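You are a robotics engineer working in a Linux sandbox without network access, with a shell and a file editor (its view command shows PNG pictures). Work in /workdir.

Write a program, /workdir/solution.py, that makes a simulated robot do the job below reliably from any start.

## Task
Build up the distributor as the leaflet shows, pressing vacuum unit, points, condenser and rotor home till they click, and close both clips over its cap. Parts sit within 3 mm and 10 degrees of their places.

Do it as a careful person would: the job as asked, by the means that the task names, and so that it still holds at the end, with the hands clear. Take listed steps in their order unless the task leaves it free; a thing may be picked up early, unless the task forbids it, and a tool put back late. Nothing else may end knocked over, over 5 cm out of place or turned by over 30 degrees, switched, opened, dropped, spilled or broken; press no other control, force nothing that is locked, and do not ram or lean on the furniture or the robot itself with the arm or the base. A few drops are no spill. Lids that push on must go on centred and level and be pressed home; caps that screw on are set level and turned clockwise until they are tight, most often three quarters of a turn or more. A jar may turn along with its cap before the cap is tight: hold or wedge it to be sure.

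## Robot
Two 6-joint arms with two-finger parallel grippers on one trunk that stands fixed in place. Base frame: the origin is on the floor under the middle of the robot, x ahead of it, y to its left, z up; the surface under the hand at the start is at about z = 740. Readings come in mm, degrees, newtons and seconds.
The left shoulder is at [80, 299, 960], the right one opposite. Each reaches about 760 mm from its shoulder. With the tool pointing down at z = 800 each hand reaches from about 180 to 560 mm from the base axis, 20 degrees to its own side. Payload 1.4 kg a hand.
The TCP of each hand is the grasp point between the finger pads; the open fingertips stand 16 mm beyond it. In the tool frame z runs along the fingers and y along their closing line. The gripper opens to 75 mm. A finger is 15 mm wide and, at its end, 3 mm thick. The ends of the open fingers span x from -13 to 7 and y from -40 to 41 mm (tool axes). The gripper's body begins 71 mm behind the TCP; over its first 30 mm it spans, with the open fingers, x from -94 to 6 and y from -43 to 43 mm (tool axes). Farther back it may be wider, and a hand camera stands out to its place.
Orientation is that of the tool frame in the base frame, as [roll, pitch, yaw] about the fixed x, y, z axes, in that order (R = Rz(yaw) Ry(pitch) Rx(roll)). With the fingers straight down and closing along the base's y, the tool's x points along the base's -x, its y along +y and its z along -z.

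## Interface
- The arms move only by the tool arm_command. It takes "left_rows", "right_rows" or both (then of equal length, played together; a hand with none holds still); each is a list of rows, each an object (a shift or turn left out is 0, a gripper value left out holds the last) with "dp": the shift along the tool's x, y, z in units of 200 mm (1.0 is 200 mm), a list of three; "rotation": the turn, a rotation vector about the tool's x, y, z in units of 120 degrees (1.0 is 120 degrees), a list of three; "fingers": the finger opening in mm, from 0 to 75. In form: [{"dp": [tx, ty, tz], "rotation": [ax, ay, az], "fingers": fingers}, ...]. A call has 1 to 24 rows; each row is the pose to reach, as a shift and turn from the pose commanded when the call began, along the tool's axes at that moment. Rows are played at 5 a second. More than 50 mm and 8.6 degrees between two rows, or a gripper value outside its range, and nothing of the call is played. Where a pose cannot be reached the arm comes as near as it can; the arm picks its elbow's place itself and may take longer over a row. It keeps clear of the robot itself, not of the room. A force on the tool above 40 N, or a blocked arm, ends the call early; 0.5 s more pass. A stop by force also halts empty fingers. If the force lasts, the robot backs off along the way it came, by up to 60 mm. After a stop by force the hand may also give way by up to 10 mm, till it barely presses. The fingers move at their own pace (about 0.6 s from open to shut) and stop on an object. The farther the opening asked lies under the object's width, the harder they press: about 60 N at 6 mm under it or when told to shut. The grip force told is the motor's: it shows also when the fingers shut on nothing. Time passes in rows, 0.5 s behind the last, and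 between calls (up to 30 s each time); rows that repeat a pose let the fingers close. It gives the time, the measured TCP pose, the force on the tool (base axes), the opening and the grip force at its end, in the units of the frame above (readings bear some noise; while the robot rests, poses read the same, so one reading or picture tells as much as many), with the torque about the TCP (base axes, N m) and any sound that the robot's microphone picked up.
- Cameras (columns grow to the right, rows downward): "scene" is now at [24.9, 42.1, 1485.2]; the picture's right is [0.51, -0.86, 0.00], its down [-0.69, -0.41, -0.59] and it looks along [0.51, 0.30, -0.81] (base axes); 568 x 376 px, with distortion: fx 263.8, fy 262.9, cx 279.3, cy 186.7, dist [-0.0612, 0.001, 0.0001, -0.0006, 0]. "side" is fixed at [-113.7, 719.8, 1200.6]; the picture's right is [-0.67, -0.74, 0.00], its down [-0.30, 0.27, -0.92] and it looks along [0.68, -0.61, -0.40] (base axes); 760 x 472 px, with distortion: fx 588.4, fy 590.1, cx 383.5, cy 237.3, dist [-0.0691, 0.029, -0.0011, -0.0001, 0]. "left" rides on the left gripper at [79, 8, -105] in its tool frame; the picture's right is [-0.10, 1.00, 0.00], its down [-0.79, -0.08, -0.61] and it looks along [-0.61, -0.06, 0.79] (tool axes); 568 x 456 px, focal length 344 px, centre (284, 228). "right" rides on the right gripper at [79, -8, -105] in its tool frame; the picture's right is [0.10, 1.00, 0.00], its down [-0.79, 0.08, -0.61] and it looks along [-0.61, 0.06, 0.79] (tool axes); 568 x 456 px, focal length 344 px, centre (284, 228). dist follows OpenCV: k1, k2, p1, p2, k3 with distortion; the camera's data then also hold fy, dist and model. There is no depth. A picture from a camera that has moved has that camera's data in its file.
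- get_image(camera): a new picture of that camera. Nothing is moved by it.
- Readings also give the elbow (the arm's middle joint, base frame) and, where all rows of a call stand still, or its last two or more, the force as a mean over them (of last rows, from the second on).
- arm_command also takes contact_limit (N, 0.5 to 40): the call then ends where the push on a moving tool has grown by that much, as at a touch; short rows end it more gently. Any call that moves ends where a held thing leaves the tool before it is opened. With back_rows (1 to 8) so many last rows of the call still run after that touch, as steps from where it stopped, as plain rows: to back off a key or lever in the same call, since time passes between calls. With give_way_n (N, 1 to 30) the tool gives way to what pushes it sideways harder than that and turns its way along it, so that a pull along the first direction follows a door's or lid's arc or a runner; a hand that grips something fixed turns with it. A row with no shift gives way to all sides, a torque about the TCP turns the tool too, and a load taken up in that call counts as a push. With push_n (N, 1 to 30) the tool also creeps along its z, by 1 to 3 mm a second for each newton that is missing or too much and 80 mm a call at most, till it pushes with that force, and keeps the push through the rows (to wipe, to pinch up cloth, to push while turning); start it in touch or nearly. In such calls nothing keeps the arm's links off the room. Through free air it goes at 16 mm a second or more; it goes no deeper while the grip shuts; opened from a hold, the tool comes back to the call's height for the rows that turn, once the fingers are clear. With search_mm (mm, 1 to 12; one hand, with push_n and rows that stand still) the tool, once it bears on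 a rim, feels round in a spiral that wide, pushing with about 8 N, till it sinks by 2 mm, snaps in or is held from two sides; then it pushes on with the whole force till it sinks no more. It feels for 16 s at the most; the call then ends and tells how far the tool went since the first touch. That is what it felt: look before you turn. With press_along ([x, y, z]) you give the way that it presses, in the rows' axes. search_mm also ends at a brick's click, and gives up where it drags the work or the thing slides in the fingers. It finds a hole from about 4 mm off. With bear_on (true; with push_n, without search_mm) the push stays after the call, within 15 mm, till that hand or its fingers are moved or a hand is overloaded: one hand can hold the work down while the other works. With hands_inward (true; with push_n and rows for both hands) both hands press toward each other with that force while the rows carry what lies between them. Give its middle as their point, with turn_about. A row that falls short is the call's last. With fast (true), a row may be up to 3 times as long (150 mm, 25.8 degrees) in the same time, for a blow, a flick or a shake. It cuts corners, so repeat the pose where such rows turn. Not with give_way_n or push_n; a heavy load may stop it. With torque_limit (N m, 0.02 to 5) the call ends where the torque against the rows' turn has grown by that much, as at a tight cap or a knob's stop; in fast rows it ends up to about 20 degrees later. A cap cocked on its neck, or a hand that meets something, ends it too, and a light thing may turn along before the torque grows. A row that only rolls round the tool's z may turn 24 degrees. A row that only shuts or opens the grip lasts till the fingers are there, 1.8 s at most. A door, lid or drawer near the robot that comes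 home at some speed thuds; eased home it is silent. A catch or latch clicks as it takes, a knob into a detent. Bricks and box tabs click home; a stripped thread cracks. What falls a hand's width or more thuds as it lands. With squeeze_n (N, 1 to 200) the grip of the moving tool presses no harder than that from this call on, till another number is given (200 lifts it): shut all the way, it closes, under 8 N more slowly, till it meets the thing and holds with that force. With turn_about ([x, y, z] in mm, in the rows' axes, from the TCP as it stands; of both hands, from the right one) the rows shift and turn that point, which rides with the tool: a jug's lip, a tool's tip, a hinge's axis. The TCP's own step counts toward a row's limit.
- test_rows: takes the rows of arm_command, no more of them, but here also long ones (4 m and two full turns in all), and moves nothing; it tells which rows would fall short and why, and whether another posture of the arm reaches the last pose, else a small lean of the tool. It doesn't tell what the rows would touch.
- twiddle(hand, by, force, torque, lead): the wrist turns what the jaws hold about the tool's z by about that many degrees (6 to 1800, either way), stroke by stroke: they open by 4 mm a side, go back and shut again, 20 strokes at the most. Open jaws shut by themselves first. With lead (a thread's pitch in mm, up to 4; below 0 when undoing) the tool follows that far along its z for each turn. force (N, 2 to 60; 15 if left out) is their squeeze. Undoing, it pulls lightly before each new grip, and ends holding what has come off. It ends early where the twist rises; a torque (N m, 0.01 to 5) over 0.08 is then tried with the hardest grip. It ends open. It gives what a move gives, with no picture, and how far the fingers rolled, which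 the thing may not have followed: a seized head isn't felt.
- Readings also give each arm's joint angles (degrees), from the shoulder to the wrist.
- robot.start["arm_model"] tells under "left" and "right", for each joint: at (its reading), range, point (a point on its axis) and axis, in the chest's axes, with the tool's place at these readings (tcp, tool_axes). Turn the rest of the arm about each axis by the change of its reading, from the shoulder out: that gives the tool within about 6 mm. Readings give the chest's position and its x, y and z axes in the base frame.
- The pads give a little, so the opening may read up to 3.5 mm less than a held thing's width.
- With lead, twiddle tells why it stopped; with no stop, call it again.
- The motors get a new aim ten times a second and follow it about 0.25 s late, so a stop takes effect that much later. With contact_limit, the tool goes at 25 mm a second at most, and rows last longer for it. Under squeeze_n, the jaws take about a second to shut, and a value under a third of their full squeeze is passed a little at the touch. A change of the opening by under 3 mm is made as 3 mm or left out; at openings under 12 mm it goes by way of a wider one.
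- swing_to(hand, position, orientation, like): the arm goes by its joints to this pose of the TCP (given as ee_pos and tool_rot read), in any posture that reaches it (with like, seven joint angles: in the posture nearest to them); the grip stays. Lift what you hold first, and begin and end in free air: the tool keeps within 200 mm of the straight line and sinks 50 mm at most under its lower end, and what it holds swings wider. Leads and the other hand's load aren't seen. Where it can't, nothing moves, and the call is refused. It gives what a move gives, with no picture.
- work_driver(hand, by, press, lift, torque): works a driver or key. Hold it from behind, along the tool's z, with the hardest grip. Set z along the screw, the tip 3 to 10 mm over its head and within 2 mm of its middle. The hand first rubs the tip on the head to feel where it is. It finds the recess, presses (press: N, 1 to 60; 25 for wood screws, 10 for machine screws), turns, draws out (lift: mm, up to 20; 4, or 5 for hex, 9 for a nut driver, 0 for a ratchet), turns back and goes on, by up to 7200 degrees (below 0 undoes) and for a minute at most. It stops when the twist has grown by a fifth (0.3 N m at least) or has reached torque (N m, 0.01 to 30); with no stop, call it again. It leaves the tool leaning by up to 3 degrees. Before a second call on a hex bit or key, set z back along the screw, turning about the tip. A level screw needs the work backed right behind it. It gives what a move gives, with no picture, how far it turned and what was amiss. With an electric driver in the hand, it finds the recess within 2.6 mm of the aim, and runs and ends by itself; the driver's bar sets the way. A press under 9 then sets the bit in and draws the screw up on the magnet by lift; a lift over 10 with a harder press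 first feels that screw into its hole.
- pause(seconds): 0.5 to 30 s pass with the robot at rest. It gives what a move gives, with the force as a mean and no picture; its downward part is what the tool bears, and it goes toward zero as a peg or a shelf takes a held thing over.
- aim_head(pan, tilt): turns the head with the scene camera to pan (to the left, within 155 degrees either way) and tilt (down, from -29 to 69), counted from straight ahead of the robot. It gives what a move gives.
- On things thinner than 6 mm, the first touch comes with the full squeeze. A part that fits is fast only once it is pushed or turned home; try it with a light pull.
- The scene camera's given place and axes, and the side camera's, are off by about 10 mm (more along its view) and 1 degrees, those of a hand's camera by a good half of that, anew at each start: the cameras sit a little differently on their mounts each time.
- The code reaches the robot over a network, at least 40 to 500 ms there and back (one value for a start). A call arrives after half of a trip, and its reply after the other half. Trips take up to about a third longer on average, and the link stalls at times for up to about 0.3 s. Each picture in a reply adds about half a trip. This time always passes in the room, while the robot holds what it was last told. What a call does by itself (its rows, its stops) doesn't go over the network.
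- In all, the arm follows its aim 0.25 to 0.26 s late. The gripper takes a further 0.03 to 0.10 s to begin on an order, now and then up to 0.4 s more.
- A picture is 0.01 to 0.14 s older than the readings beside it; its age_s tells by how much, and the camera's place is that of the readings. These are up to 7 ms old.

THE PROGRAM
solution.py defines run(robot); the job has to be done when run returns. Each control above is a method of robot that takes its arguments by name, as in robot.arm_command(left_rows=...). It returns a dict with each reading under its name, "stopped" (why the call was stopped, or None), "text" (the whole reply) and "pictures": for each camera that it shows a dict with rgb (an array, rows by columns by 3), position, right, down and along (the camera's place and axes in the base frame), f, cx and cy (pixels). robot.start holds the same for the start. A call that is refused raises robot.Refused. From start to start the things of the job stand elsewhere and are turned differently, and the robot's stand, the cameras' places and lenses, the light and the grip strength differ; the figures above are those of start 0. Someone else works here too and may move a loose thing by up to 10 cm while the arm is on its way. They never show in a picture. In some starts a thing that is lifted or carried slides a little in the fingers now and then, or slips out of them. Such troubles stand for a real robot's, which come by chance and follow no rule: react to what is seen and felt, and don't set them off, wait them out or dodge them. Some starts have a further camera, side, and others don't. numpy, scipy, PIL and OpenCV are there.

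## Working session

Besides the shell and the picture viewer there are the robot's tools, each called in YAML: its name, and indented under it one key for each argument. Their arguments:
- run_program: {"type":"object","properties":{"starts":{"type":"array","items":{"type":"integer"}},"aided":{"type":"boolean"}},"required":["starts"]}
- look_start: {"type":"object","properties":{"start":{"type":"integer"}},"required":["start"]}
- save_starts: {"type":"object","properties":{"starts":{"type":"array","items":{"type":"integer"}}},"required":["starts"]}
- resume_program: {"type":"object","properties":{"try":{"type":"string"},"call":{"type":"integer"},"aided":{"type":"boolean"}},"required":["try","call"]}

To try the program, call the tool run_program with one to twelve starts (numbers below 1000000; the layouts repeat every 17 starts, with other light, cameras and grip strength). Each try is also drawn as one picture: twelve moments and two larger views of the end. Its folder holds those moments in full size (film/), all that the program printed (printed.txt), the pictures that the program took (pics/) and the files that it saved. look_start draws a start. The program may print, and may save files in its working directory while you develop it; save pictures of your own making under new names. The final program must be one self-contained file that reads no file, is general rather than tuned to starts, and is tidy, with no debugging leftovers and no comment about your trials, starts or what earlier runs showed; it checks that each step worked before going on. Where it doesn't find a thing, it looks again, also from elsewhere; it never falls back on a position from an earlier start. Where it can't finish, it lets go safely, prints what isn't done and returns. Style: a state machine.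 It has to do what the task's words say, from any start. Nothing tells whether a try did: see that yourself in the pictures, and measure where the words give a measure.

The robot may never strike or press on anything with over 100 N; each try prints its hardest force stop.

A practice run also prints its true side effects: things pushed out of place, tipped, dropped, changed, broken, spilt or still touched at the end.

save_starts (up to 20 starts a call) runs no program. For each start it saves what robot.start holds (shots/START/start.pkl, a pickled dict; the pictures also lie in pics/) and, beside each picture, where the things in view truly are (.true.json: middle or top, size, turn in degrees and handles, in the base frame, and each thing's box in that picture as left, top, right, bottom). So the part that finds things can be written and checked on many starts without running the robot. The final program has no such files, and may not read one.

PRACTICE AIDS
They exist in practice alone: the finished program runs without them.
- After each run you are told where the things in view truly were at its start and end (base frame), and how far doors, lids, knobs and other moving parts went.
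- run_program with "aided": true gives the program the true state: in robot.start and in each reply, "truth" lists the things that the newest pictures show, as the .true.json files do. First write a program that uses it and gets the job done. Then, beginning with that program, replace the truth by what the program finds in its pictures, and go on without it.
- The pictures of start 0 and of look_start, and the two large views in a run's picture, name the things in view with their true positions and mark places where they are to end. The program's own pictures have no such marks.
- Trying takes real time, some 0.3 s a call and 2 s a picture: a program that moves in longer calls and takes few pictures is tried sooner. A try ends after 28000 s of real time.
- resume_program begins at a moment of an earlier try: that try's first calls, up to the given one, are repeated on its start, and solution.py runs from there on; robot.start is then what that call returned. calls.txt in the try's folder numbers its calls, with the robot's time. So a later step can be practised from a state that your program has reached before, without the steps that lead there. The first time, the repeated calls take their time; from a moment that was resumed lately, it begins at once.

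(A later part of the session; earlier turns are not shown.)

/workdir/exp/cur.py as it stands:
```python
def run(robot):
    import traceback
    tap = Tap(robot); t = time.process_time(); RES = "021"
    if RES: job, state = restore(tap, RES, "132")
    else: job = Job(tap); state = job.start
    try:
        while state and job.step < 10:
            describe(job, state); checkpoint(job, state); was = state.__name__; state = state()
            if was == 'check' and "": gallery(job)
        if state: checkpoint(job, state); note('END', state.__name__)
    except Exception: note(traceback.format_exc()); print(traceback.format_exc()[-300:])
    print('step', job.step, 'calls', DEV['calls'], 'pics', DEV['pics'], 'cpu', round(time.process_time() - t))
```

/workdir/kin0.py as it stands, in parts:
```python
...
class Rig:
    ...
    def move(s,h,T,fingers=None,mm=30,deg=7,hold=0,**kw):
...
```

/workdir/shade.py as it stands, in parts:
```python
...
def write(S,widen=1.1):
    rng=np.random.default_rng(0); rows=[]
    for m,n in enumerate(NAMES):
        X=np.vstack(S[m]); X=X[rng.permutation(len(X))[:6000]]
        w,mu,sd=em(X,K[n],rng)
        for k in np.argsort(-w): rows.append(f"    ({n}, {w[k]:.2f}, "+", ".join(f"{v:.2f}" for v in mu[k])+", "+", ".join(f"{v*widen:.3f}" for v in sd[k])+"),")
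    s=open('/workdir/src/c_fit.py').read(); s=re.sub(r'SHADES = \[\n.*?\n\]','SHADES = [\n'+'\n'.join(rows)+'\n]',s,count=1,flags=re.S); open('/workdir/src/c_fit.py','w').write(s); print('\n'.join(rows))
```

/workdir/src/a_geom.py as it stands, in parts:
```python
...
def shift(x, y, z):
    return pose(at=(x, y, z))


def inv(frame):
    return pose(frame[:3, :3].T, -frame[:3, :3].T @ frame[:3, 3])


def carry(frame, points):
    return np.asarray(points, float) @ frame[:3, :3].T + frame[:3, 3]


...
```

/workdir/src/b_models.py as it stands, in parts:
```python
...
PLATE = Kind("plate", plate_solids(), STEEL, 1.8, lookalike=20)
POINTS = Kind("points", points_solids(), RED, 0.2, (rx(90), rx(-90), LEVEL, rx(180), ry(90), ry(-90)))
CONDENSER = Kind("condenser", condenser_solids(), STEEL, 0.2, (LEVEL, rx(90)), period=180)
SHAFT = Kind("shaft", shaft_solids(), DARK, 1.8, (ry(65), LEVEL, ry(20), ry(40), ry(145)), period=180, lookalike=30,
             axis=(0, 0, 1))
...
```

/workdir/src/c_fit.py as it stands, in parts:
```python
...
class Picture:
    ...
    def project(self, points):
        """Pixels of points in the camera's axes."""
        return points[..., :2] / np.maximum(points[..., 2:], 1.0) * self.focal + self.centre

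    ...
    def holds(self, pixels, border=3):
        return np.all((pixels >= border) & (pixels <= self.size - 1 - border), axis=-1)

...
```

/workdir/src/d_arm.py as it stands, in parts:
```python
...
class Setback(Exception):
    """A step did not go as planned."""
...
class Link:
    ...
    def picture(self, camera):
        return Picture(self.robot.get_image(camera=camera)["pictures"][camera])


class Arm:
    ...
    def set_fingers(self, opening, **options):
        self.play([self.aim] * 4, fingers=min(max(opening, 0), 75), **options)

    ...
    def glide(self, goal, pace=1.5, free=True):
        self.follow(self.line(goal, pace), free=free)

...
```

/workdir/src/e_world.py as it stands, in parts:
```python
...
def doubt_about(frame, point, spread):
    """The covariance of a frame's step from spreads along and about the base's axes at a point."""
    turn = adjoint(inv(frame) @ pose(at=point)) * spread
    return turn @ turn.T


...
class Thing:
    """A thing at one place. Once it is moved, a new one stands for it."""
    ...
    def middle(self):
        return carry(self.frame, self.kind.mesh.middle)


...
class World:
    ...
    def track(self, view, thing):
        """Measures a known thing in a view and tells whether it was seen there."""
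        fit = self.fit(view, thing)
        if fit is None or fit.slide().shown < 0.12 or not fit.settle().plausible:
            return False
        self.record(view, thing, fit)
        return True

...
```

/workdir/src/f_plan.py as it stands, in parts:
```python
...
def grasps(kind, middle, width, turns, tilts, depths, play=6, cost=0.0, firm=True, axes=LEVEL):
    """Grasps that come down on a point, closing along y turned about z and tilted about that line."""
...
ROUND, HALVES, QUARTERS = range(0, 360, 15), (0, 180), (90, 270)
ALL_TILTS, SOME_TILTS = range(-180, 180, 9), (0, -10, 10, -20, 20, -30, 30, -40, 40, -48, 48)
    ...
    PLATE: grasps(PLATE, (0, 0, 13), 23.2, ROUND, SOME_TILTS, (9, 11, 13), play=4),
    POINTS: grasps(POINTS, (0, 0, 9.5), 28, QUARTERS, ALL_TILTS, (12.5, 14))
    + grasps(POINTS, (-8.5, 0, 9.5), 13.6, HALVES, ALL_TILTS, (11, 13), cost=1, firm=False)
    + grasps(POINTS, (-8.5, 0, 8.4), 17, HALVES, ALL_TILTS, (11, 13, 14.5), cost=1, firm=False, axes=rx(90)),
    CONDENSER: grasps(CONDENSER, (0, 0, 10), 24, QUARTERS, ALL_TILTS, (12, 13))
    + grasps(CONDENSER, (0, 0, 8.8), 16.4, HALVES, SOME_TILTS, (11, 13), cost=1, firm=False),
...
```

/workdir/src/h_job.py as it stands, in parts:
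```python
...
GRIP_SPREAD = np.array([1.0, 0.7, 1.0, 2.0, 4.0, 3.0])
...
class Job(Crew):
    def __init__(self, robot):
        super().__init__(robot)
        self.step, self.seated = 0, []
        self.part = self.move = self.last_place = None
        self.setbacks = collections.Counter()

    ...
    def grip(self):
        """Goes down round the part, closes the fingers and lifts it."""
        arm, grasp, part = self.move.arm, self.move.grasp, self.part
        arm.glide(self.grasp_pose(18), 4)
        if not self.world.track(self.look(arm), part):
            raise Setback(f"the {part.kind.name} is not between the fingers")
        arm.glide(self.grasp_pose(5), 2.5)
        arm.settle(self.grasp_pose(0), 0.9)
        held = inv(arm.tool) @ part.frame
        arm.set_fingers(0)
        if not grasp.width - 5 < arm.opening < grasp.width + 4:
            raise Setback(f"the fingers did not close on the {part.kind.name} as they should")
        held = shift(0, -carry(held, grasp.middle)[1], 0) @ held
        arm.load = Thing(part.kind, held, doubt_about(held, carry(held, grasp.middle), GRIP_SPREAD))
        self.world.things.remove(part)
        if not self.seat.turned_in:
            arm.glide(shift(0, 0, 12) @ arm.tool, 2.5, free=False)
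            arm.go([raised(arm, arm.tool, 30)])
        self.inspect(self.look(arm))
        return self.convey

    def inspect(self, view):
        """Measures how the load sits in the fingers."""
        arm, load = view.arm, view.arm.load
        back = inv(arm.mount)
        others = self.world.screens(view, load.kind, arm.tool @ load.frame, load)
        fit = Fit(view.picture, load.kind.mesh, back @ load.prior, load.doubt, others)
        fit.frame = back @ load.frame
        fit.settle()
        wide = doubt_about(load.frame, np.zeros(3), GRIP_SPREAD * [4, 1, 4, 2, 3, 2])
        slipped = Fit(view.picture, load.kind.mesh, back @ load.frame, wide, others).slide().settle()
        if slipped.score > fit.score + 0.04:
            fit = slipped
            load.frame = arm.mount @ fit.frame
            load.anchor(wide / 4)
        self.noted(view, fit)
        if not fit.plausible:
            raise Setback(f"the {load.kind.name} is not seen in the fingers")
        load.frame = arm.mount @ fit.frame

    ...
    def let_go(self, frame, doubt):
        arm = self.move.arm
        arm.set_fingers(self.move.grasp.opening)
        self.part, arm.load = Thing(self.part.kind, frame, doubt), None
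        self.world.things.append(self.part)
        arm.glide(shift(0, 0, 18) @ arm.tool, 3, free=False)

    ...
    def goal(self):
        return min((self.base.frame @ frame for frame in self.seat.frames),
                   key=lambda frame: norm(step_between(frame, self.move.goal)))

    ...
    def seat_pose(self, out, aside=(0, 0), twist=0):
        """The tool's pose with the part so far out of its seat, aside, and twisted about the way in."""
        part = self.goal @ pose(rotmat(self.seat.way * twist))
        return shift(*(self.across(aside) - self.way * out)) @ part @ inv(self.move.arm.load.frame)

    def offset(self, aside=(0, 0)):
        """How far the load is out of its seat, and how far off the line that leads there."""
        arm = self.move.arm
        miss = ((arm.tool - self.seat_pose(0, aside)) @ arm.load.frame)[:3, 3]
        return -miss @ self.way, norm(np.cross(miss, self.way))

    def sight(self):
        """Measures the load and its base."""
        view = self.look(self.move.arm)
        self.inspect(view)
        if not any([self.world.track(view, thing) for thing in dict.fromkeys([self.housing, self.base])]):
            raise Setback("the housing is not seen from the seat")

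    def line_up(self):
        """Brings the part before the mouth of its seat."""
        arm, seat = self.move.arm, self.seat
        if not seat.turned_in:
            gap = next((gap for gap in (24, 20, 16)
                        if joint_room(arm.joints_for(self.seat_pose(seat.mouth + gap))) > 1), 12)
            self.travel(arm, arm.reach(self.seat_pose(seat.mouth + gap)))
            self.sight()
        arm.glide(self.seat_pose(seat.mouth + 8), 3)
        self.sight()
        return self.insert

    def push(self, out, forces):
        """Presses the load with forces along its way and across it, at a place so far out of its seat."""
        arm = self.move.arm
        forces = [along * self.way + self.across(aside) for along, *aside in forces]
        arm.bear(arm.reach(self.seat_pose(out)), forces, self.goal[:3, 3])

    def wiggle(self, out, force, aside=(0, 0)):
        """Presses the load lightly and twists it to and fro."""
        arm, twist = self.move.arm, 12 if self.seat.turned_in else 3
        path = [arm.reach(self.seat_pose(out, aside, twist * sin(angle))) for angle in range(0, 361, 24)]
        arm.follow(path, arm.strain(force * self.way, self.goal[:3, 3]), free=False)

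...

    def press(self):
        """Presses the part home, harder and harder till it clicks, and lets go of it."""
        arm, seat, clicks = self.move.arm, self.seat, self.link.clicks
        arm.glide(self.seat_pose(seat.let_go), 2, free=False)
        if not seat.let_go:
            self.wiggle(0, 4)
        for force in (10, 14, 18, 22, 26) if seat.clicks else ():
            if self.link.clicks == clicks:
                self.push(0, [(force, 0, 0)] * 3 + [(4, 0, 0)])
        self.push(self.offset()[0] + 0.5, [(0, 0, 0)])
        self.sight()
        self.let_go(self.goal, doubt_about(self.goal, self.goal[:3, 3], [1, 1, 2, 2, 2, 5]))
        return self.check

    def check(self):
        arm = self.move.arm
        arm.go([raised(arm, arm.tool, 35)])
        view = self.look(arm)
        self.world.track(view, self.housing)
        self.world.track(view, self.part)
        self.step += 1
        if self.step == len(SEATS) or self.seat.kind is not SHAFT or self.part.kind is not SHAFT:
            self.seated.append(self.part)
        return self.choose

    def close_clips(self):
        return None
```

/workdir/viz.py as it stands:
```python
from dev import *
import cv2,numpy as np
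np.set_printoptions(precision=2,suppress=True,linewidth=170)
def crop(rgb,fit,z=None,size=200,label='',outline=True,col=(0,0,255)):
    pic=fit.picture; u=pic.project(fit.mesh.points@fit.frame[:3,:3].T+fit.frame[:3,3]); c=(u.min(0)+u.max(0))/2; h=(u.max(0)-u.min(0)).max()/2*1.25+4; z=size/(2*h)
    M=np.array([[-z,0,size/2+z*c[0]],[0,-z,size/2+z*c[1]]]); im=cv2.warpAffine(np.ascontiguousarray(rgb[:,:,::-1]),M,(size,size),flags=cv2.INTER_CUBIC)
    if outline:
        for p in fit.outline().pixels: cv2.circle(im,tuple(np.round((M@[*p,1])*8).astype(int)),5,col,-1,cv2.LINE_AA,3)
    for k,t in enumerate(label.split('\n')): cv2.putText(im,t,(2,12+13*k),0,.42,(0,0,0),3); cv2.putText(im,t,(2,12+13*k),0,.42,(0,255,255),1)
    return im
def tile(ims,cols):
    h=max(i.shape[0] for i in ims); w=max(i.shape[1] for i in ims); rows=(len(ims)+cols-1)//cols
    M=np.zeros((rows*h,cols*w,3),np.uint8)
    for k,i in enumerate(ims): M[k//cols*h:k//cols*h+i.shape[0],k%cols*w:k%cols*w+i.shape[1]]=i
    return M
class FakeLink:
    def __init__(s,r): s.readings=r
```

```bash
cd /workdir; cat src/e_world.py; cat mk.sh build.sh lg.sh; cat g1.py; cat ck.py
```

```text
# ----------------------------------------------------------------------------------------------
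# The map: where things are and how the arms err, adjusted to everything seen so far
# ----------------------------------------------------------------------------------------------

VIEW_NOISE = np.array([0.35, 0.35, 0.35, 0.1, 0.1, 0.1])
FIT_NOISE = np.array([0.1, 0.1, 0.1, 0.15, 0.15, 0.15])
MOUNT_SPREAD = np.array([5, 5, 5, 0.6, 0.6, 0.6])
GRID_PACE = 3.0
GRID = np.stack(np.meshgrid(np.arange(150, 850, GRID_PACE), np.arange(-720, 720, GRID_PACE), [TABLE]), axis=-1)[:, :, 0]


def doubt_about(frame, point, spread):
    """The covariance of a frame's step from spreads along and about the base's axes at a point."""
    turn = adjoint(inv(frame) @ pose(at=point)) * spread
    return turn @ turn.T


def resting_doubt(kind, frame, place, turn):
    """The covariance of a thing that lies on the bench somewhere near a frame."""
    height, tilt = (0.2, 0.15) if kind.axis is None else (2, 5)
    doubt = doubt_about(frame, carry(frame, kind.mesh.middle), [place, place, height, tilt, tilt, turn])
    if kind is SHAFT:
        doubt[5, 5] += 15 ** 2
    return doubt


class Thing:
    """A thing at one place. Once it is moved, a new one stands for it."""

    def __init__(self, kind, frame, doubt=None):
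        self.kind, self.frame = kind, frame
        self.anchor(np.eye(6) if doubt is None else doubt)

    def anchor(self, doubt):
        self.prior, self.doubt = self.frame, doubt

    @property
    def middle(self):
        return carry(self.frame, self.kind.mesh.middle)


class View:
    """A picture by an arm's camera, and the things that were measured in it."""

    def __init__(self, arm, picture):
        self.arm, self.picture, self.sightings, self.noise = arm, picture, [], np.zeros(6)
        joints = arm.joints
        taken = nominal_joints(arm.side, picture.frame @ inv(nominal_mount(arm.side)))
        self.joints = joints if taken is None or np.abs(taken - joints).max() > 0.5 else (joints + taken + arm.slack) / 2
        self.hand, self.cover = hand_mesh(arm.opening), None

    @property
    def camera(self):
        return self.arm.tool_at(self.joints) @ self.arm.mount @ step_pose(self.noise)

    def shows(self, points):
        """The pixels of points, and whether they are uncovered and near enough to be made out."""
        seen = carry(inv(self.camera), points)
        pixels = self.picture.project(seen)
        near = (seen[..., 2] > 50) & (np.linalg.norm(seen, axis=-1) < 560)
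        return pixels, near & self.picture.holds(pixels) & (sample(self.cover, pixels) == 0)


class World:
    def __init__(self, arms):
        self.arms, self.things, self.marks, self.views = arms, [], [], []
        self.mounts = {arm: [] for arm in arms}
        self.covariance = np.diag(np.tile(ERRORS_SPREAD, 2) ** 2)

    def find(self, kind):
        return [thing for thing in self.things if thing.kind is kind]

    def columns(self, item):
        if item in self.arms:
            return 21 * self.arms.index(item) + np.arange(21)
        return 42 + 6 * self.marks.index(item) + np.arange(6)

    def adjust(self, rounds=1):
        """Improves the arms' errors and the places of the things by least squares."""
        for _ in range(rounds):
            size = 42 + 6 * len(self.marks)
            normal, pull, solved = np.zeros((size, size)), np.zeros(size), []
            for arm in self.arms:
                columns = self.columns(arm)
                normal[columns, columns] = 1 / ERRORS_SPREAD ** 2
                pull[columns] = (ERRORS_MEAN - arm.errors) / ERRORS_SPREAD ** 2
            for mark in self.marks:
                columns, trust = self.columns(mark), np.linalg.inv(mark.doubt)
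                normal[np.ix_(columns, columns)] = trust
                pull[columns] = -trust @ step_between(mark.prior, mark.frame)
            for view in self.views:
                columns, slopes, miss, noise = self.equations(view)
                trust = np.linalg.inv(np.eye(len(miss)) + noise @ noise.T)
                if view is not self.views[-1]:
                    trust /= 1 + miss @ trust @ miss / (6 * len(miss))
                normal[np.ix_(columns, columns)] += slopes.T @ trust @ slopes
                pull[columns] += slopes.T @ trust @ miss
                solved = columns, slopes, miss, noise.T @ trust
            self.covariance = np.linalg.inv(normal)
            step = self.covariance @ pull
            for arm in self.arms:
                arm.errors = arm.errors + step[self.columns(arm)]
            for mark in self.marks:
                mark.frame = mark.frame @ step_pose(step[self.columns(mark)])
            columns, slopes, miss, gain = solved
            self.views[-1].noise = VIEW_NOISE * (gain @ (miss - slopes @ step[columns]))

    def equations(self, view):
        camera, by_errors = view.arm.camera_slopes(view.joints)
        count = len(view.sightings)
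        columns, slopes = [self.columns(view.arm)], np.zeros((6 * count, 21 + 6 * count))
        miss, noise = np.zeros(6 * count), np.zeros((6 * count, 6))
        for index, (mark, seen, beyond, weight) in enumerate(view.sightings):
            rows, expected = slice(6 * index, 6 * index + 6), inv(camera) @ mark.frame
            by_camera = -weight @ adjoint(inv(expected))
            slopes[rows, :21], slopes[rows, 21 + 6 * index:27 + 6 * index] = by_camera @ by_errors, weight
            miss[rows], noise[rows] = weight @ (step_between(expected, seen) + beyond), by_camera * VIEW_NOISE
            columns.append(self.columns(mark))
        return np.concatenate(columns), slopes, miss, noise

    def record(self, view, thing, fit):
        """Adds what a fit tells to the map."""
        if thing not in self.marks:
            self.marks.append(thing)
        if view not in self.views:
            self.views.append(view)
        grip = np.linalg.inv(np.linalg.inv(fit.grip + 1e-6 * np.eye(6)) + np.diag(FIT_NOISE ** 2))
        if thing.kind is VACUUM:
            grip[3], grip[:, 3] = 0, 0
        values, vectors = np.linalg.eigh(grip)
        view.sightings.append((thing, fit.frame, fit.held_back(), (vectors * np.sqrt(np.maximum(values, 0))).T))
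        self.adjust(3 if len(self.views) < 14 else 1)
        if view is self.views[-1]:
            view.arm.tweak = view.arm.mount @ step_pose(view.noise) @ inv(view.arm.mount)

    def slopes_to(self, arm, joints, thing):
        """How the pose that a camera sees of a thing changes with each unknown of the map."""
        camera, by_errors = arm.camera_slopes(joints)
        slopes = np.zeros((6, len(self.covariance)))
        slopes[:, self.columns(arm)] = -adjoint(inv(thing.frame) @ camera) @ by_errors
        if thing in self.marks:
            slopes[:, self.columns(thing)] = np.eye(6)
        return slopes

    def doubt(self, view, thing):
        """The covariance of a thing's pose as the view's camera has it."""
        slopes = self.slopes_to(view.arm, view.joints, thing)
        noise = adjoint(inv(thing.frame) @ view.camera) * VIEW_NOISE
        return slopes @ self.covariance @ slopes.T + noise @ noise.T + (0 if thing in self.marks else thing.doubt)

    def screens(self, view, kind, frame, leave_out=None):
        """The hand and the things that may cover a thing in the view or stand behind it."""
        back = inv(view.camera)
        line = carry(back @ frame, kind.mesh.middle)
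        bodies = [(view.hand, inv(view.arm.mount))]
        if view.arm.load not in (None, leave_out):
            bodies.append((view.arm.load.kind.mesh, inv(view.arm.mount) @ view.arm.load.frame))
        for other in self.things:
            middle = carry(back, other.middle)
            apart = angle_between(line, middle) * DEG
            if other is not leave_out and apart < 1.1 * (kind.mesh.radius / norm(line)
                                                         + other.kind.mesh.radius / norm(middle)):
                bodies.append((other.kind.mesh, back @ other.frame))
        return bodies

    def fit(self, view, thing, slack=0.0):
        """A fit of the thing that starts where the view ought to show it, or None if it cannot."""
        frame = inv(view.camera) @ thing.frame
        middle = carry(frame, thing.kind.mesh.middle)
        if middle[2] < 50 or not view.picture.holds(view.picture.project(middle), -10):
            return None
        return Fit(view.picture, thing.kind.mesh, frame, 2 * self.doubt(view, thing) + slack,
                   self.screens(view, thing.kind, thing.frame, thing))

    def track(self, view, thing):
        """Measures a known thing in a view and tells whether it was seen there."""
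        fit = self.fit(view, thing)
        if fit is None or fit.slide().shown < 0.12 or not fit.settle().plausible:
            return False
        self.record(view, thing, fit)
        return True

    def measure_mount(self, view):
        """Learns how the camera sits on the hand from where it shows the fingers."""
        arm, found = view.arm, self.mounts[view.arm]
        nominal = nominal_mount(arm.side)
        turn = adjoint(nominal) * MOUNT_SPREAD
        fit = FingerFit(view.picture, view.hand, inv(nominal), turn @ turn.T).slide().settle()
        if fit.support > 0.4:
            found.append(step_between(nominal, inv(fit.frame)))
            arm.mount = nominal @ step_pose(np.median(found, axis=0))

    def cover(self, view):
        """Marks what the hand and the known things take up in a view."""
        back, picture = inv(view.camera), view.picture
        cover = np.zeros(picture.size[::-1], np.uint8)
        for mesh, frame in [(view.hand, inv(view.arm.mount))] + [(t.kind.mesh, back @ t.frame) for t in self.things]:
            corners = carry(frame, mesh.points)[mesh.faces]
            for triangle in np.rint(picture.project(corners[corners[:, :, 2].min(axis=1) > 5])).astype(np.int32):
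                cv2.fillConvexPoly(cover, triangle, 1)
        view.cover = cv2.dilate(cover, np.ones((5, 5), np.uint8))

    def place_leaflet(self, views):
        """Finds the leaflet behind the housing by the rim of its paper."""
        self.things = [thing for thing in self.things if thing.kind is not LEAFLET]
        rim = [((0, y, 0), (0, 0, 1)) for y in np.linspace(-200, 200, 21)]
        rim += [((0, 210 * side, z), (0, -side, 0)) for z in np.linspace(10, 130, 8) for side in (-1, 1)]
        points = np.array([np.add(point, np.multiply(inward, step)) for step in (5, -5) for point, inward in rim])
        signs, housing = np.repeat([1, -1], len(rim)), self.find(HOUSING)[0].frame
        shifts = np.array([(x, y, 0) for x in range(90, 230, 4) for y in range(-100, 101, 5)]) @ housing[:3, :3].T
        frames = [housing @ pose(rz(turn)) for turn in np.arange(-9, 9.1, 1.5)]
        scores = np.zeros((len(frames), len(shifts)))
        for view in views:
            self.cover(view)
            for score, frame in zip(scores, frames):
                pixels, free = view.shows(carry(frame, points @ ry(27).T) + shifts[:, None])
                paper = np.maximum(view.picture.evidence(pixels, PAPER), 0) * free
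                score += paper @ signs
        turn, place = np.unravel_index(scores.argmax(), scores.shape)
        self.things.append(Thing(LEAFLET, shift(*shifts[place]) @ frames[turn]))

    @staticmethod
    def spots(view, kind, region):
        """The points in a region of the grid where the colours hint at a kind of thing, best first."""
        points, size = GRID + carry(kind.rests[0], kind.mesh.middle), kind.mesh.radius / GRID_PACE
        pixels, free = view.shows(points)
        hints = np.maximum(view.picture.evidence(pixels, kind.key), 0) * (free & region)
        hints = cv2.GaussianBlur(hints.astype(np.float32), (0, 0), 0.45 * size)
        peaks = (hints == cv2.dilate(hints, np.ones((2 * int(size) + 1,) * 2, np.uint8))) & (hints > 0.12)
        return points[peaks][np.argsort(-hints[peaks])][:4]

    def identify(self, view, kind, spot, rests):
        """The best fit of a kind of thing that lies at a spot in one of these ways, or None."""
        tries, eye = [], view.camera[:3, 3]
        for rest in rests:
            height = carry(rest, kind.mesh.middle)[2] + TABLE
            x, y, _ = spot + (eye - spot) * (height - spot[2]) / (eye[2] - spot[2])
            for turn in range(0, kind.period if rest[2, 2] > 0.99 else 360, 120 if kind in (PLATE, CAP) else 22):
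                frame = pose(rz(turn), (x, y, TABLE)) @ rest
                fit = self.fit(view, Thing(kind, frame, resting_doubt(kind, frame, 0.15 * kind.mesh.radius + 3, 10)))
                if fit and fit.slide().colour > 0.2 and fit.shown > 0.3:
                    tries.append(fit)
        if kind is HOUSING:
            tries = [fit for fit in tries if (view.camera @ fit.frame)[:2, 0] @ spot[:2] > 0]
        tries = [fit.settle((3, 2, 1.3)) for fit in sorted(tries, key=lambda fit: -fit.colour)[:4]]
        return self.best_turn(kind, max(tries, key=lambda fit: fit.score)) if tries else None

    @staticmethod
    def best_turn(kind, fit):
        """Tries the turns about its axis that make a thing look nearly the same."""
        if fit.support < 0.2:
            return fit
        tries = [fit.turned(turn).settle((2, 1.3)) for turn in range(kind.lookalike, kind.period, kind.lookalike)]
        return max([fit] + tries, key=lambda fit: fit.score).settle((1.1, 0.8))

    def add(self, view, kind, fit):
        """Puts a thing that was found on the bench into the map."""
        frame = kind.lying_near(view.camera @ fit.frame)
        self.things.append(Thing(kind, frame, resting_doubt(kind, frame, 30, 20)))
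        self.record(view, self.things[-1], fit)
        return self.things[-1]
#!/bin/bash
# usage: mk.sh UNTIL_STEP [RUN CALL]
cd /workdir; cat > exp/cur.py <<Q
def run(robot):
    import traceback
    tap = Tap(robot); t = time.process_time(); RES = "$2"
    if RES: job, state = restore(tap, RES, "$3")
    else: job = Job(tap); state = job.start
    try:
        while state and job.step < $1:
            describe(job, state); checkpoint(job, state); was = state.__name__; state = state()
            if was == 'check' and "$GALLERY": gallery(job)
        if state: checkpoint(job, state); note('END', state.__name__)
    except Exception: note(traceback.format_exc()); print(traceback.format_exc()[-300:])
    print('step', job.step, 'calls', DEV['calls'], 'pics', DEV['pics'], 'cpu', round(time.process_time() - t))
Q
./build.sh src/z_dev.py exp/cur.py
#!/bin/bash
# usage: build.sh [extra files]
cd /workdir; python3 - "$@" <<'P'
import sys,glob
fs=sorted(glob.glob('src/[a-h]_*.py'))+sys.argv[1:]
open('solution.py','w').write('\n\n'.join(open(f).read().strip('\n')+'\n' for f in fs))
P
python3 -m py_compile solution.py
#!/bin/bash
# lg.sh RUN [pattern to drop]
grep -v "${2:-saw . housing}" /workdir/runs/$1*/log.txt | sed -e 's/  */ /g' -e 's/\[ /[/g' -e 's/ noise.*//' -e 's/ t[0-9]* p/ p/' | cut -c1-190
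# g1.py RUN kind [from to] [size] [outline]: large crops of the recorded fits
import sys,pickle,glob
from ck import *
os.chdir('/workdir')
from viz import tile
def fits(run):
    f=open(glob.glob(f'/workdir/runs/{run}*/fits.pkl')[0],'rb'); out=[]
    while True:
        try: out.append(pickle.load(f))
        except EOFError: return out
def pics(run):
    T=tape(run); ims=[r['pictures'][k['camera']] for n,k,r in T if n=='get_image']
    F=fits(run); first=None
    import re
    L=open(glob.glob(f'/workdir/runs/{run}*/log.txt')[0]).readline(); first=int(re.search(r' p(\d+)\]',L).group(1))
    return {first+1+i:p for i,p in enumerate(ims)}
def mesh_of(n): return KINDS[n].mesh if isinstance(n,str) else hand_mesh(n)
def big(d,P,size=400,margin=1.5,outline=True):
    pic=Picture(P[d['pic']]); m=mesh_of(d['kind']); u=pic.project(carry(d['frame'],m.points)); c=(u.min(0)+u.max(0))/2; h=(u.max(0)-u.min(0)).max()/2*margin+4; z=size/(2*h)
    M=np.array([[-z,0,size/2+z*c[0]],[0,-z,size/2+z*c[1]]]); im=cv2.warpAffine(np.ascontiguousarray(pic.raw[:,:,::-1]),M,(size,size),flags=cv2.INTER_CUBIC)
    if outline:
        for p in Outline(pic,m,d['frame'],[(mesh_of(n),f) for n,f in d['others']],2).pixels: cv2.circle(im,tuple(np.round((M@[*p,1])*8).astype(int)),6,(0,255,0),-1,cv2.LINE_AA,3)
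    cv2.putText(im,f"p{d['pic']}",(2,14),0,.5,(0,0,0),3); cv2.putText(im,f"p{d['pic']}",(2,14),0,.5,(0,255,255),1)
    return im
if __name__=='__main__':
    run,kind=sys.argv[1:3]; nos=eval(sys.argv[3]); size=int(sys.argv[4]); ol=int(sys.argv[5]); P=pics(run)
    ds={d['pic']:d for d in fits(run) if d['kind']==kind and d['pic'] in nos}
    cv2.imwrite('v/a.png',tile([big(d,P,size,float(sys.argv[6]) if len(sys.argv)>6 else 1.5,ol) for d in ds.values()],max(1,1500//size)))
def readings(run):
    import re
    first=int(re.search(r' p(\d+)\]',open(glob.glob(f'/workdir/runs/{run}*/log.txt')[0]).readline()).group(1)); out={}
    for n,k,r in tape(run):
        if n=='get_image': first+=1; out[first]=(last,k['camera'])
        elif 'left_tool_rot' in r: last=r
    return out
"""load a checkpoint offline: from ck import *; job=load(RUN,CALL)"""
import os,sys,glob
os.makedirs('/tmp/off',exist_ok=True); _cwd=os.getcwd(); os.chdir('/tmp/off')
for _f in sorted(glob.glob('/workdir/src/[a-h]_*.py'))+['/workdir/src/z_dev.py']: exec(compile(open(_f).read(),_f,'exec'),globals())
LOG=sys.stdout
def load(run,call): return restore(None,run,call)[0]
def tape(run):
    f=open(glob.glob(f'/workdir/runs/{run}*/tape.pkl')[0],'rb'); out=[]
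    while True:
        try: out.append(pickle.load(f))
        except EOFError: return out
```

```bash
cd /workdir; python3 - <<'P'
import re
def sub(f,a,b):
    s=open(f).read(); assert s.count(a)==1,(f,a,s.count(a)); open(f,'w').write(s.replace(a,b))
sub('src/f_plan.py','grasps(POINTS, (0, 0, 9.5), 28, QUARTERS, ALL_TILTS, (12.5, 14))','grasps(POINTS, (0, 0, 12), 28, QUARTERS, ALL_TILTS, (12.5, 14))')
sub('src/f_plan.py','grasps(CONDENSER, (0, 0, 10), 24, QUARTERS, ALL_TILTS, (12, 13))','grasps(CONDENSER, (0, 0, 11), 24, QUARTERS, ALL_TILTS, (12.5, 13.5))')
sub('src/e_world.py','''        if middle[2] < 50 or not view.picture.holds(view.picture.project(middle), -10):
            return None''','''        margin = 0.6 * thing.kind.mesh.radius * view.picture.focal / max(middle[2], 1)
        if middle[2] < 50 or not view.picture.holds(view.picture.project(middle), -margin):
            return None''')
sub('src/h_job.py','''        if not any([self.world.track(view, thing) for thing in dict.fromkeys([self.housing, self.base])]):
            raise Setback("the housing is not seen from the seat")
''','''        if not self.track_assembly(view):
            raise Setback("the housing is not seen from the seat")

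    def track_assembly(self, view):
        """Measures the housing and the large parts in it, and tells whether any of them was seen."""
        large = [thing for thing in self.seated if thing.kind in (PLATE, SHAFT)]
        return any([self.world.track(view, thing) for thing in [self.housing] + large])
''')
s=open('src/h_job.py').read()
i=s.index('    def press(self):'); j=s.index('    def check(self):')
s=s[:i]+'''    def press(self):
        """Presses the part home, harder and harder till it clicks, and lets go of it."""
        arm, seat = self.move.arm, self.seat
        arm.glide(self.seat_pose(seat.let_go), 2, free=False)
        if not seat.let_go:
            self.wiggle(0, 4)
        for force in (10, 15, 20, 25, 30, 34) if seat.clicks else ():
            if self.link.clicks == self.clicks:
                self.push(0, [(force, 0, 0)] * 3 + [(4, 0, 0)])
        self.push(self.offset()[0] + 0.5, [(0, 0, 0)])
        self.sight()
        if seat.clicks and self.link.clicks == self.clicks:
            return self.shift_grip
        self.let_go(self.goal, doubt_about(self.goal, self.goal[:3, 3], [1, 1, 2, 2, 2, 5]))
        return self.check

    def shift_grip(self):
        """Lets the part right itself in its seat and takes it again, farther from the rim."""
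        arm, grasp, load = self.move.arm, self.move.grasp, self.move.arm.load
        arm.set_fingers(grasp.opening)
        arm.glide(shift(*(-3.5 * self.way)) @ arm.tool)
        held = inv(arm.tool) @ shift(*(-1.5 * self.way)) @ self.goal
        self.close_on(held)
        self.sight()
        return self.press

'''+s[j:]
s=s.replace('''        held = inv(arm.tool) @ part.frame
        arm.set_fingers(0)
        if not grasp.width - 5 < arm.opening < grasp.width + 4:
            raise Setback(f"the fingers did not close on the {part.kind.name} as they should")
        held = shift(0, -carry(held, grasp.middle)[1], 0) @ held
        arm.load = Thing(part.kind, held, doubt_about(held, carry(held, grasp.middle), GRIP_SPREAD))
        self.world.things.remove(part)
''','''        self.close_on(inv(arm.tool) @ part.frame)
        self.world.things.remove(part)
''')
s=s.replace('''    def inspect(self, view):''','''    def close_on(self, held):
        """Shuts the fingers on the part, which lies at this frame in the tool's axes."""
        arm, grasp, kind = self.move.arm, self.move.grasp, self.part.kind
        arm.set_fingers(0)
        if not grasp.width - 5 < arm.opening < grasp.width + 4:
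            raise Setback(f"the fingers did not close on the {kind.name} as they should")
        held = shift(0, -carry(held, grasp.middle)[1], 0) @ held
        arm.load = Thing(kind, held, doubt_about(held, carry(held, grasp.middle), GRIP_SPREAD))

    def inspect(self, view):''')
s=s.replace('''        arm, seat = self.move.arm, self.seat
        if not seat.turned_in:
            gap''','''        arm, seat, self.clicks = self.move.arm, self.seat, self.link.clicks
        if not seat.turned_in:
            gap''')
s=s.replace("self.step, self.seated = 0, []","self.step, self.seated, self.clicks = 0, [], 0")
open('src/h_job.py','w').write(s)
P
./mk.sh 6 027 155; ls runs | tail -3
```

```text
027_start4
028_start4
029_start4
```

resume_program:
  try: "027_start4"
  call: 155

```text
start 4: the program ran to its end; ended at 674 s after 139 calls; force stops 0; side effects: none; picture: runs/030_start4/film.png
truly, at the start (base frame, mm): breaker plate middle [256.0, 61.0, 749.0], turned 56.0 degrees; distributor shaft middle [355.0, -79.0, 762.0], turned 32.0 degrees; advance weight middle [384.0, -300.0, 744.0], turned 70.0 degrees; advance weight middle [406.0, -226.0, 744.0], turned -147.0 degrees; distributor cap middle [649.0, -316.0, 790.0], turned 119.0 degrees; vacuum unit middle [395.0, 190.0, 763.0], turned -72.0 degrees; breaker points middle [419.0, 285.0, 747.0], turned 0.0 degrees; condenser middle [521.0, 125.0, 748.0], turned 48.0 degrees; rotor middle [343.0, 54.0, 749.0], turned -88.0 degrees; right spring clip middle [463.0, -56.0, 812.0], turned to 75.0 degrees (shut 0.0, open 75.0); left spring clip middle [463.0, 107.0, 812.0], turned to 75.0 degrees (shut 0.0, open 75.0); distributor leaflet middle [682.0, 48.0, 873.0], turned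 -85.0 degrees
truly, at the end (base frame, mm): breaker plate middle [459.0, 25.0, 823.0], turned -88.0 degrees; distributor shaft middle [463.0, 26.0, 821.0], turned 86.0 degrees; advance weight middle [384.0, -300.0, 744.0], turned 70.0 degrees; advance weight middle [406.0, -226.0, 744.0], turned -147.0 degrees; distributor cap middle [649.0, -316.0, 790.0], turned 119.0 degrees; vacuum unit middle [401.0, 25.0, 794.0], turned -90.0 degrees; breaker points middle [462.0, 51.0, 826.0], turned -88.0 degrees; condenser middle [464.0, -1.0, 826.0], turned 92.0 degrees; rotor middle [343.0, 54.0, 749.0], turned -88.0 degrees; left spring clip middle [463.0, 107.0, 812.0], turned to 75.0 degrees (shut 0.0, open 75.0); right spring clip middle [463.0, -56.0, 812.0], turned to 75.0 degrees (shut 0.0, open 75.0); distributor leaflet middle [682.0, 48.0, 873.0], turned -85.0 degrees; brass thrust washer middle [348.0, -585.0, 744.0], turned -90.0 degrees; zinc anode middle [348.0, -660.0, 747.0], turned -90.0 degrees; new propeller middle [473.0, -650.0, 757.0], turned -90.0 degrees
truly, parts that move: right spring clip turns from 0 (shut) to 75 (open) degrees: 75 at the start, 75 to 75 on the way, 75 at the end; left spring clip turns from 0 (shut) to 75 (open) degrees: 75 at the start, 75 to 75 on the way, 75 at the end; green gift box left front ear turns from 90 (shut) to 0 (open) degrees: -0 at the start, -0 to -0 on the way, -0 at the end; green gift box inner wall turns from 90 (shut) to 0 (open) degrees: -0 at the start, -0 to -0 on the way, -0 at the end
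step 6 calls 294 pics 79 cpu 17
```

```bash
cd /workdir; ./lg.sh 030 'saw . \|held\|glide'
```

```text
[155 p47] STATE choose 
[155 p47] STATE approach points left tilt 9/9 w28 cost 0.6 final True from [400.52 290.44 748.52] to [464.99 52.22 818.09]
[157 p48] STATE grip 
[165 p50] STATE convey 
[165 p50] STATE line_up points left tilt 8/8 w28 cost 0.3 final True from [400.16 289.96 748.51] to [464.99 52.22 818.09]
[167 p51] SIGHT miss [1.6 -2.29 33.75] rot [-0.2 -0.3 0.9] F [1.1 0.1 0.8] truth []
[169 p52] SIGHT miss [1.44 -1.16 15.9 ] rot [0.2 -1.5 0.1] F [1.9 -1.2 1.2] truth []
[169 p52] STATE insert 
[174 p52] wiggle [-0.5 -0.2 1.9] -> [-0.4 -0. 1.7] F [1.6 -0.9 2.9]
[175 p53] SIGHT miss [0.18 1.05 1.83] rot [0.6 0.2 -0.9] F [1.6 -0.9 2.9] truth []
[175 p53] STATE press 
[177 p53] wiggle [0.3 0.1 2. ] -> [-1.2 0.4 1.4] F [-1.5 0.4 3.4]
[178 p53] push 10 miss [-0.53 0.92 1.15] F [-2.4 0.7 4.8] clicks 1
[179 p53] push 15 miss [-0.57 0.59 1.06] F [-3.5 2.5 4.2] clicks 1
[180 p53] TEXT None snap [] []
[180 p53] push 20 miss [-1.15 0.59 -0.41] F [-1.6 0.7 6. ] clicks 2
[181 p53] push 0 miss [-0.36 1.1 0.69] F [-1.9 0.5 -1.7] clicks 2
[182 p54] SIGHT miss [-0.7 0.1 0.08] rot [-2. 0.6 0.3] F [-1.9 0.5 -1.7] truth []
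[184 p54] STATE check 
[186 p55] STATE choose 
[186 p55] STATE approach condenser left tilt 27/27 w24 cost 5.4 final True from [515.73 129.81 748.45] to [466.7 1.33 818.37]
[189 p56] STATE choose 
[189 p56] STATE approach condenser left tilt 18/18 w24 cost 5.6 final True from [523.58 126.64 748.48] to [466.71 1.36 818.38]
[191 p57] STATE grip 
[202 p59] STATE convey 
[202 p59] STATE line_up condenser left tilt 17/18 w24 cost 0.6 final True from [523.82 126.52 748.52] to [466.71 1.37 818.38]
[204 p60] SIGHT miss [-0.32 1.66 27.82] rot [-1.7 1.2 -0.3] F [1.2 -0.6 -0.1] truth []
[206 p61] SIGHT miss [-0.5 -1.51 12.32] rot [1.6 -1.1 1.4] F [1.2 -0.3 -0.5] truth []
[206 p61] STATE insert 
[213 p61] wiggle [0.3 -0.5 2.3] -> [-0.1 -0.4 0.4] F [-2.8 1.8 2.6]
[214 p62] SIGHT miss [-0.08 -0.65 0.89] rot [-0.2 0.5 -1.1] F [-2.8 1.8 2.6] truth []
[214 p62] STATE press 
[216 p62] wiggle [-0.1 -0.9 1.4] -> [-0.6 -0.9 0.8] F [-2.2 1.9 4.2]
[217 p62] push 10 miss [0.15 0.33 0.43] F [-1.6 1.2 5.1] clicks 2
[218 p62] TEXT None snap [] []
[218 p62] push 15 miss [-0.43 0.24 -0.49] F [-2.9 -0.1 4.5] clicks 3
[219 p62] push 0 miss [0.22 -0.19 0.2 ] F [-1.8 1.5 -0.5] clicks 3
[220 p63] SIGHT miss [0.02 -0.59 0.11] rot [-0. 0.5 0.1] F [-1.8 1.5 -0.5] truth []
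[222 p63] STATE check 
[224 p64] STATE choose 
[224 p64] STATE approach shaft right tilt -44/20 w11.6 cost 4.4 final True from [356.94 -77.38 762.08] to [465.63 26.48 779.3 ]
[230 p65] STATE grip 
[241 p67] STATE convey 
[241 p67] STATE line_up shaft right tilt -46/21 w11.6 cost 2.8 final True from [357.01 -77.33 760.63] to [465.63 26.48 779.3 ]
[244 p68] SIGHT miss [-9.68 -1.29 73.24] rot [1.7 1. -1.8] F [-1.6 -1.7 -2.4] truth []
[246 p69] SIGHT miss [1. 0.99 69.45] rot [-0.4 -0.7 -0.1] F [0.9 0.3 -2.5] truth []
[246 p69] STATE insert 
[253 p69] wiggle [0.8 0.5 47.7] -> [-3. -0.9 34.3] F [-2.6 -3. -2.2]
[254 p70] SIGHT miss [-1.06 -1.29 34.94] rot [-0.4 0.5 1.1] F [-2.6 -3. -2.2] truth []
[254 p70] STATE press 
[256 p70] wiggle [0.7 0.7 2.8] -> [-0.7 0.8 1.1] F [2.6 1.6 -0.2]
[257 p70] push 0 miss [1.07 -0.13 3.63] F [-0.1 -1.2 -2.2] clicks 3
[258 p71] SIGHT miss [0.04 0.73 3.5 ] rot [-0.1 -0.2 0.3] F [-0.1 -1.2 -2.2] truth []
[260 p71] STATE check 
[262 p72] STATE choose 
[262 p72] STATE approach shaft left tilt 11/10 w11.6 cost 1.5 final True from [464.12 26.43 826.12] to [465.63 26.48 773. ]
[267 p73] STATE grip 
[276 p75] STATE convey 
[276 p75] STATE line_up shaft left tilt 12/10 w11.6 cost 1.1 final True from [465.28 26.41 825.13] to [465.63 26.48 773. ]
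[280 p76] SIGHT miss [-0.11 -1.13 16.13] rot [-0.9 0.2 0.6] F [-1.7 2.6 -3.5] truth []
[280 p76] STATE insert 
[285 p76] wiggle [0.6 -1. 7. ] -> [0.5 -0.1 0.3] F [0.5 0.1 1.8]
[286 p77] SIGHT miss [0.56 0.01 0.97] rot [0.3 0.3 -3.1] F [0.5 0.1 1.8] truth []
[286 p77] STATE press 
[288 p77] wiggle [0.9 -0.2 1.3] -> [0.7 -0.6 0.3] F [-3.4 1.9 2.1]
[289 p77] push 0 miss [1.02 -0.03 1.49] F [3.7 -2.2 0.8] clicks 3
[290 p78] SIGHT miss [0.09 0.1 1.19] rot [0.3 0.1 -3. ] F [3.7 -2.2 0.8] truth []
[292 p78] STATE check 
[294 p79] END choose
```

View /workdir/runs/030_start4/film.png

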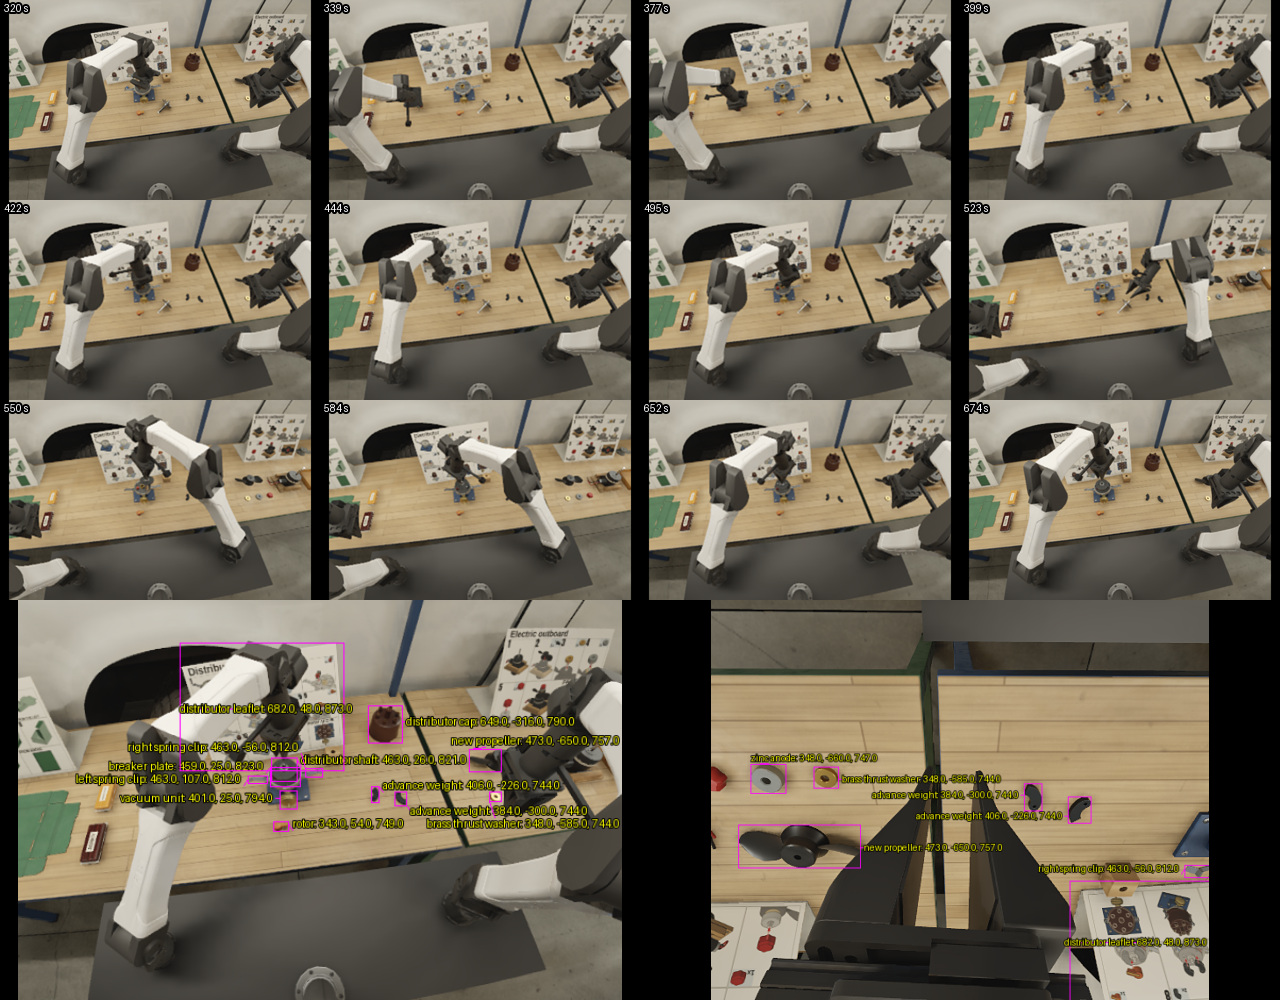

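```bash
cd /workdir; ls runs/030_start4 runs/030_start4/film; ./lg.sh 030 'saw . \(hous\|plate\)\|glide' | sed -n '/224 p64/,$p' | grep 'saw\|held'; python3 -c "
import json,glob
f=sorted(glob.glob('shots/4/*.true.json')+glob.glob('shots/4/pics/*.true.json'))
print(f); print(json.dumps(json.load(open(f[0])))[:1500])"
```

```text
runs/030_start4:
calls.txt
ck
film
film.png
fits
fits.pkl
log.txt
pics
printed.txt
solution.py
tape.pkl

runs/030_start4/film:
00_320s.png
01_339s.png
02_377s.png
03_399s.png
04_422s.png
05_444s.png
06_495s.png
07_523s.png
08_550s.png
09_584s.png
10_652s.png
11_674s.png
[224 p64] saw l condenser 0.47 0.59 0.92 at [466.75 1.64 828.31] miss [-0.56 -0.41 1.83 0.78 2.31 0.99]
[230 p65] saw r shaft 0.49 0.68 0.86 at [357.1 -77.41 760.85] miss [1.81 -0.02 -0.83 0. 0. 0. ]
[232 p66] saw r shaft 0.52 0.70 0.90 at [357.01 -77.33 760.63] miss [-0.12 -0.47 -0.45 0.04 0.07 -0.25]
[241 p67] held shaft 0.49 0.80 0.97 vs prior [-0. 0. -0. 0. 0. 0.] open 11.1
[244 p68] held shaft 0.52 0.75 0.96 vs prior [0.18 0.14 -0.31 1.14 -0.02 2. ] open 11.1
[246 p69] held shaft 0.52 0.77 0.96 vs prior [0.18 0.17 -0.2 1.27 -0.24 2. ] open 11.1
[254 p70] held shaft 0.49 0.70 0.94 vs prior [0.51 0.32 -0.51 1.6 -0.62 1.02] open 10.9
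[258 p71] held shaft 0.50 0.78 0.92 vs prior [0.62 0.29 -0.69 1.58 -0.79 0.74] open 10.9
[262 p72] saw r shaft 0.51 0.55 1.00 at [464.12 26.43 826.12] miss [-0.2 0.53 -0.18 -1.19 -0.8 -0.1 ]
[267 p73] saw l shaft 0.47 0.65 1.00 at [466.74 26.69 823.61] miss [0.94 -0.77 39.16 0. 0. 0. ]
[269 p74] saw l shaft 0.47 0.66 0.97 at [465.28 26.41 825.13] miss [-1.96 2.22 2.6 0.62 0.86 0.26]
[276 p75] held shaft 0.47 0.62 0.90 vs prior [0.52 -0.27 -0.3 -0.15 0.25 1.17] open 10.9
[280 p76] held shaft 0.49 0.62 0.92 vs prior [0.43 -0.04 -0.19 0.54 -0.19 0.73] open 10.9
[286 p77] held shaft 0.46 0.54 0.90 vs prior [0.28 0.03 -0.28 1.21 0.48 4. ] open 10.8
[290 p78] held shaft 0.46 0.53 0.90 vs prior [-0.26 -0.14 -0.32 1.6 1.02 7.01] open 10.9
[294 p79] saw l shaft 0.45 0.78 1.00 at [465.81 26.69 820.98] miss [-0.57 0.52 1.11 0.22 0.73 -3.68]
['shots/4/pics/000_left.true.json', 'shots/4/pics/000_right.true.json', 'shots/4/pics/000_scene.true.json', 'shots/4/pics/000_side.true.json']
{"time_s": 0.0, "things": [{"name": "breaker plate", "centre": [256.0, 61.0, 749.0], "size": [82.0, 74.0, 18.0], "yaw": 56.0, "tilt": 0, "foot_top_z": [740.0, 758.0], "box": [234, 0, 323, 92]}, {"name": "distributor shaft", "centre": [355.0, -79.0, 762.0], "size": [70.0, 70.0, 94.0], "yaw": 32.0, "tilt": 65, "foot_top_z": [711.0, 814.0], "box": [119, 132, 195, 204]}, {"name": "advance weight", "centre": [384.0, -300.0, 744.0], "size": [32.0, 37.0, 9.0], "yaw": 70.0, "tilt": 0, "foot_top_z": [740.0, 749.0], "box": [0, 180, 21, 208]}, {"name": "advance weight", "centre": [406.0, -226.0, 744.0], "size": [32.0, 37.0, 9.0], "yaw": -147.0, "tilt": 0, "foot_top_z": [740.0, 749.0], "box": [55, 187, 78, 219]}, {"name": "distributor cap", "centre": [649.0, -316.0, 790.0], "size": [106.0, 99.0, 100.0], "yaw": 119.0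, "tilt": 0, "foot_top_z": [740.0, 840.0], "box": [44, 297, 101, 359]}, {"name": "vacuum unit", "centre": [395.0, 190.0, 763.0], "size": [45.0, 45.0, 63.0], "yaw": -72.0, "tilt": 90, "foot_top_z": [740.0, 785.0], "box": [383, 153, 426, 201]}, {"name": "breaker points", "centre": [419.0, 285.0, 747.0], "size": [14.0, 28.0, 17.0], "yaw": 0.0, "tilt": 90, "foot_top_z": [740.0, 754.0], "box": [465, 171, 498, 191]}, {"name": "condenser", "centre": [521.0, 125.0, 748.0], "size": [16.0, 24.0, 17.0], "yaw": 48.0, "tilt": 0, "foot_top_z": [740.0, 757.0], "box": [333, 240, 353, 254]}, {"name": "rotor", "centre": [343.0, 54.0, 749.0], "size": [42.0, 24.0, 18.0], "yaw": -88.0, "tilt": 0, 
```

```bash
cd /workdir; python3 g1.py 030 shaft "[66,67,72,73,74,79]" 480 0 0.9
```

```text
(no output)
```

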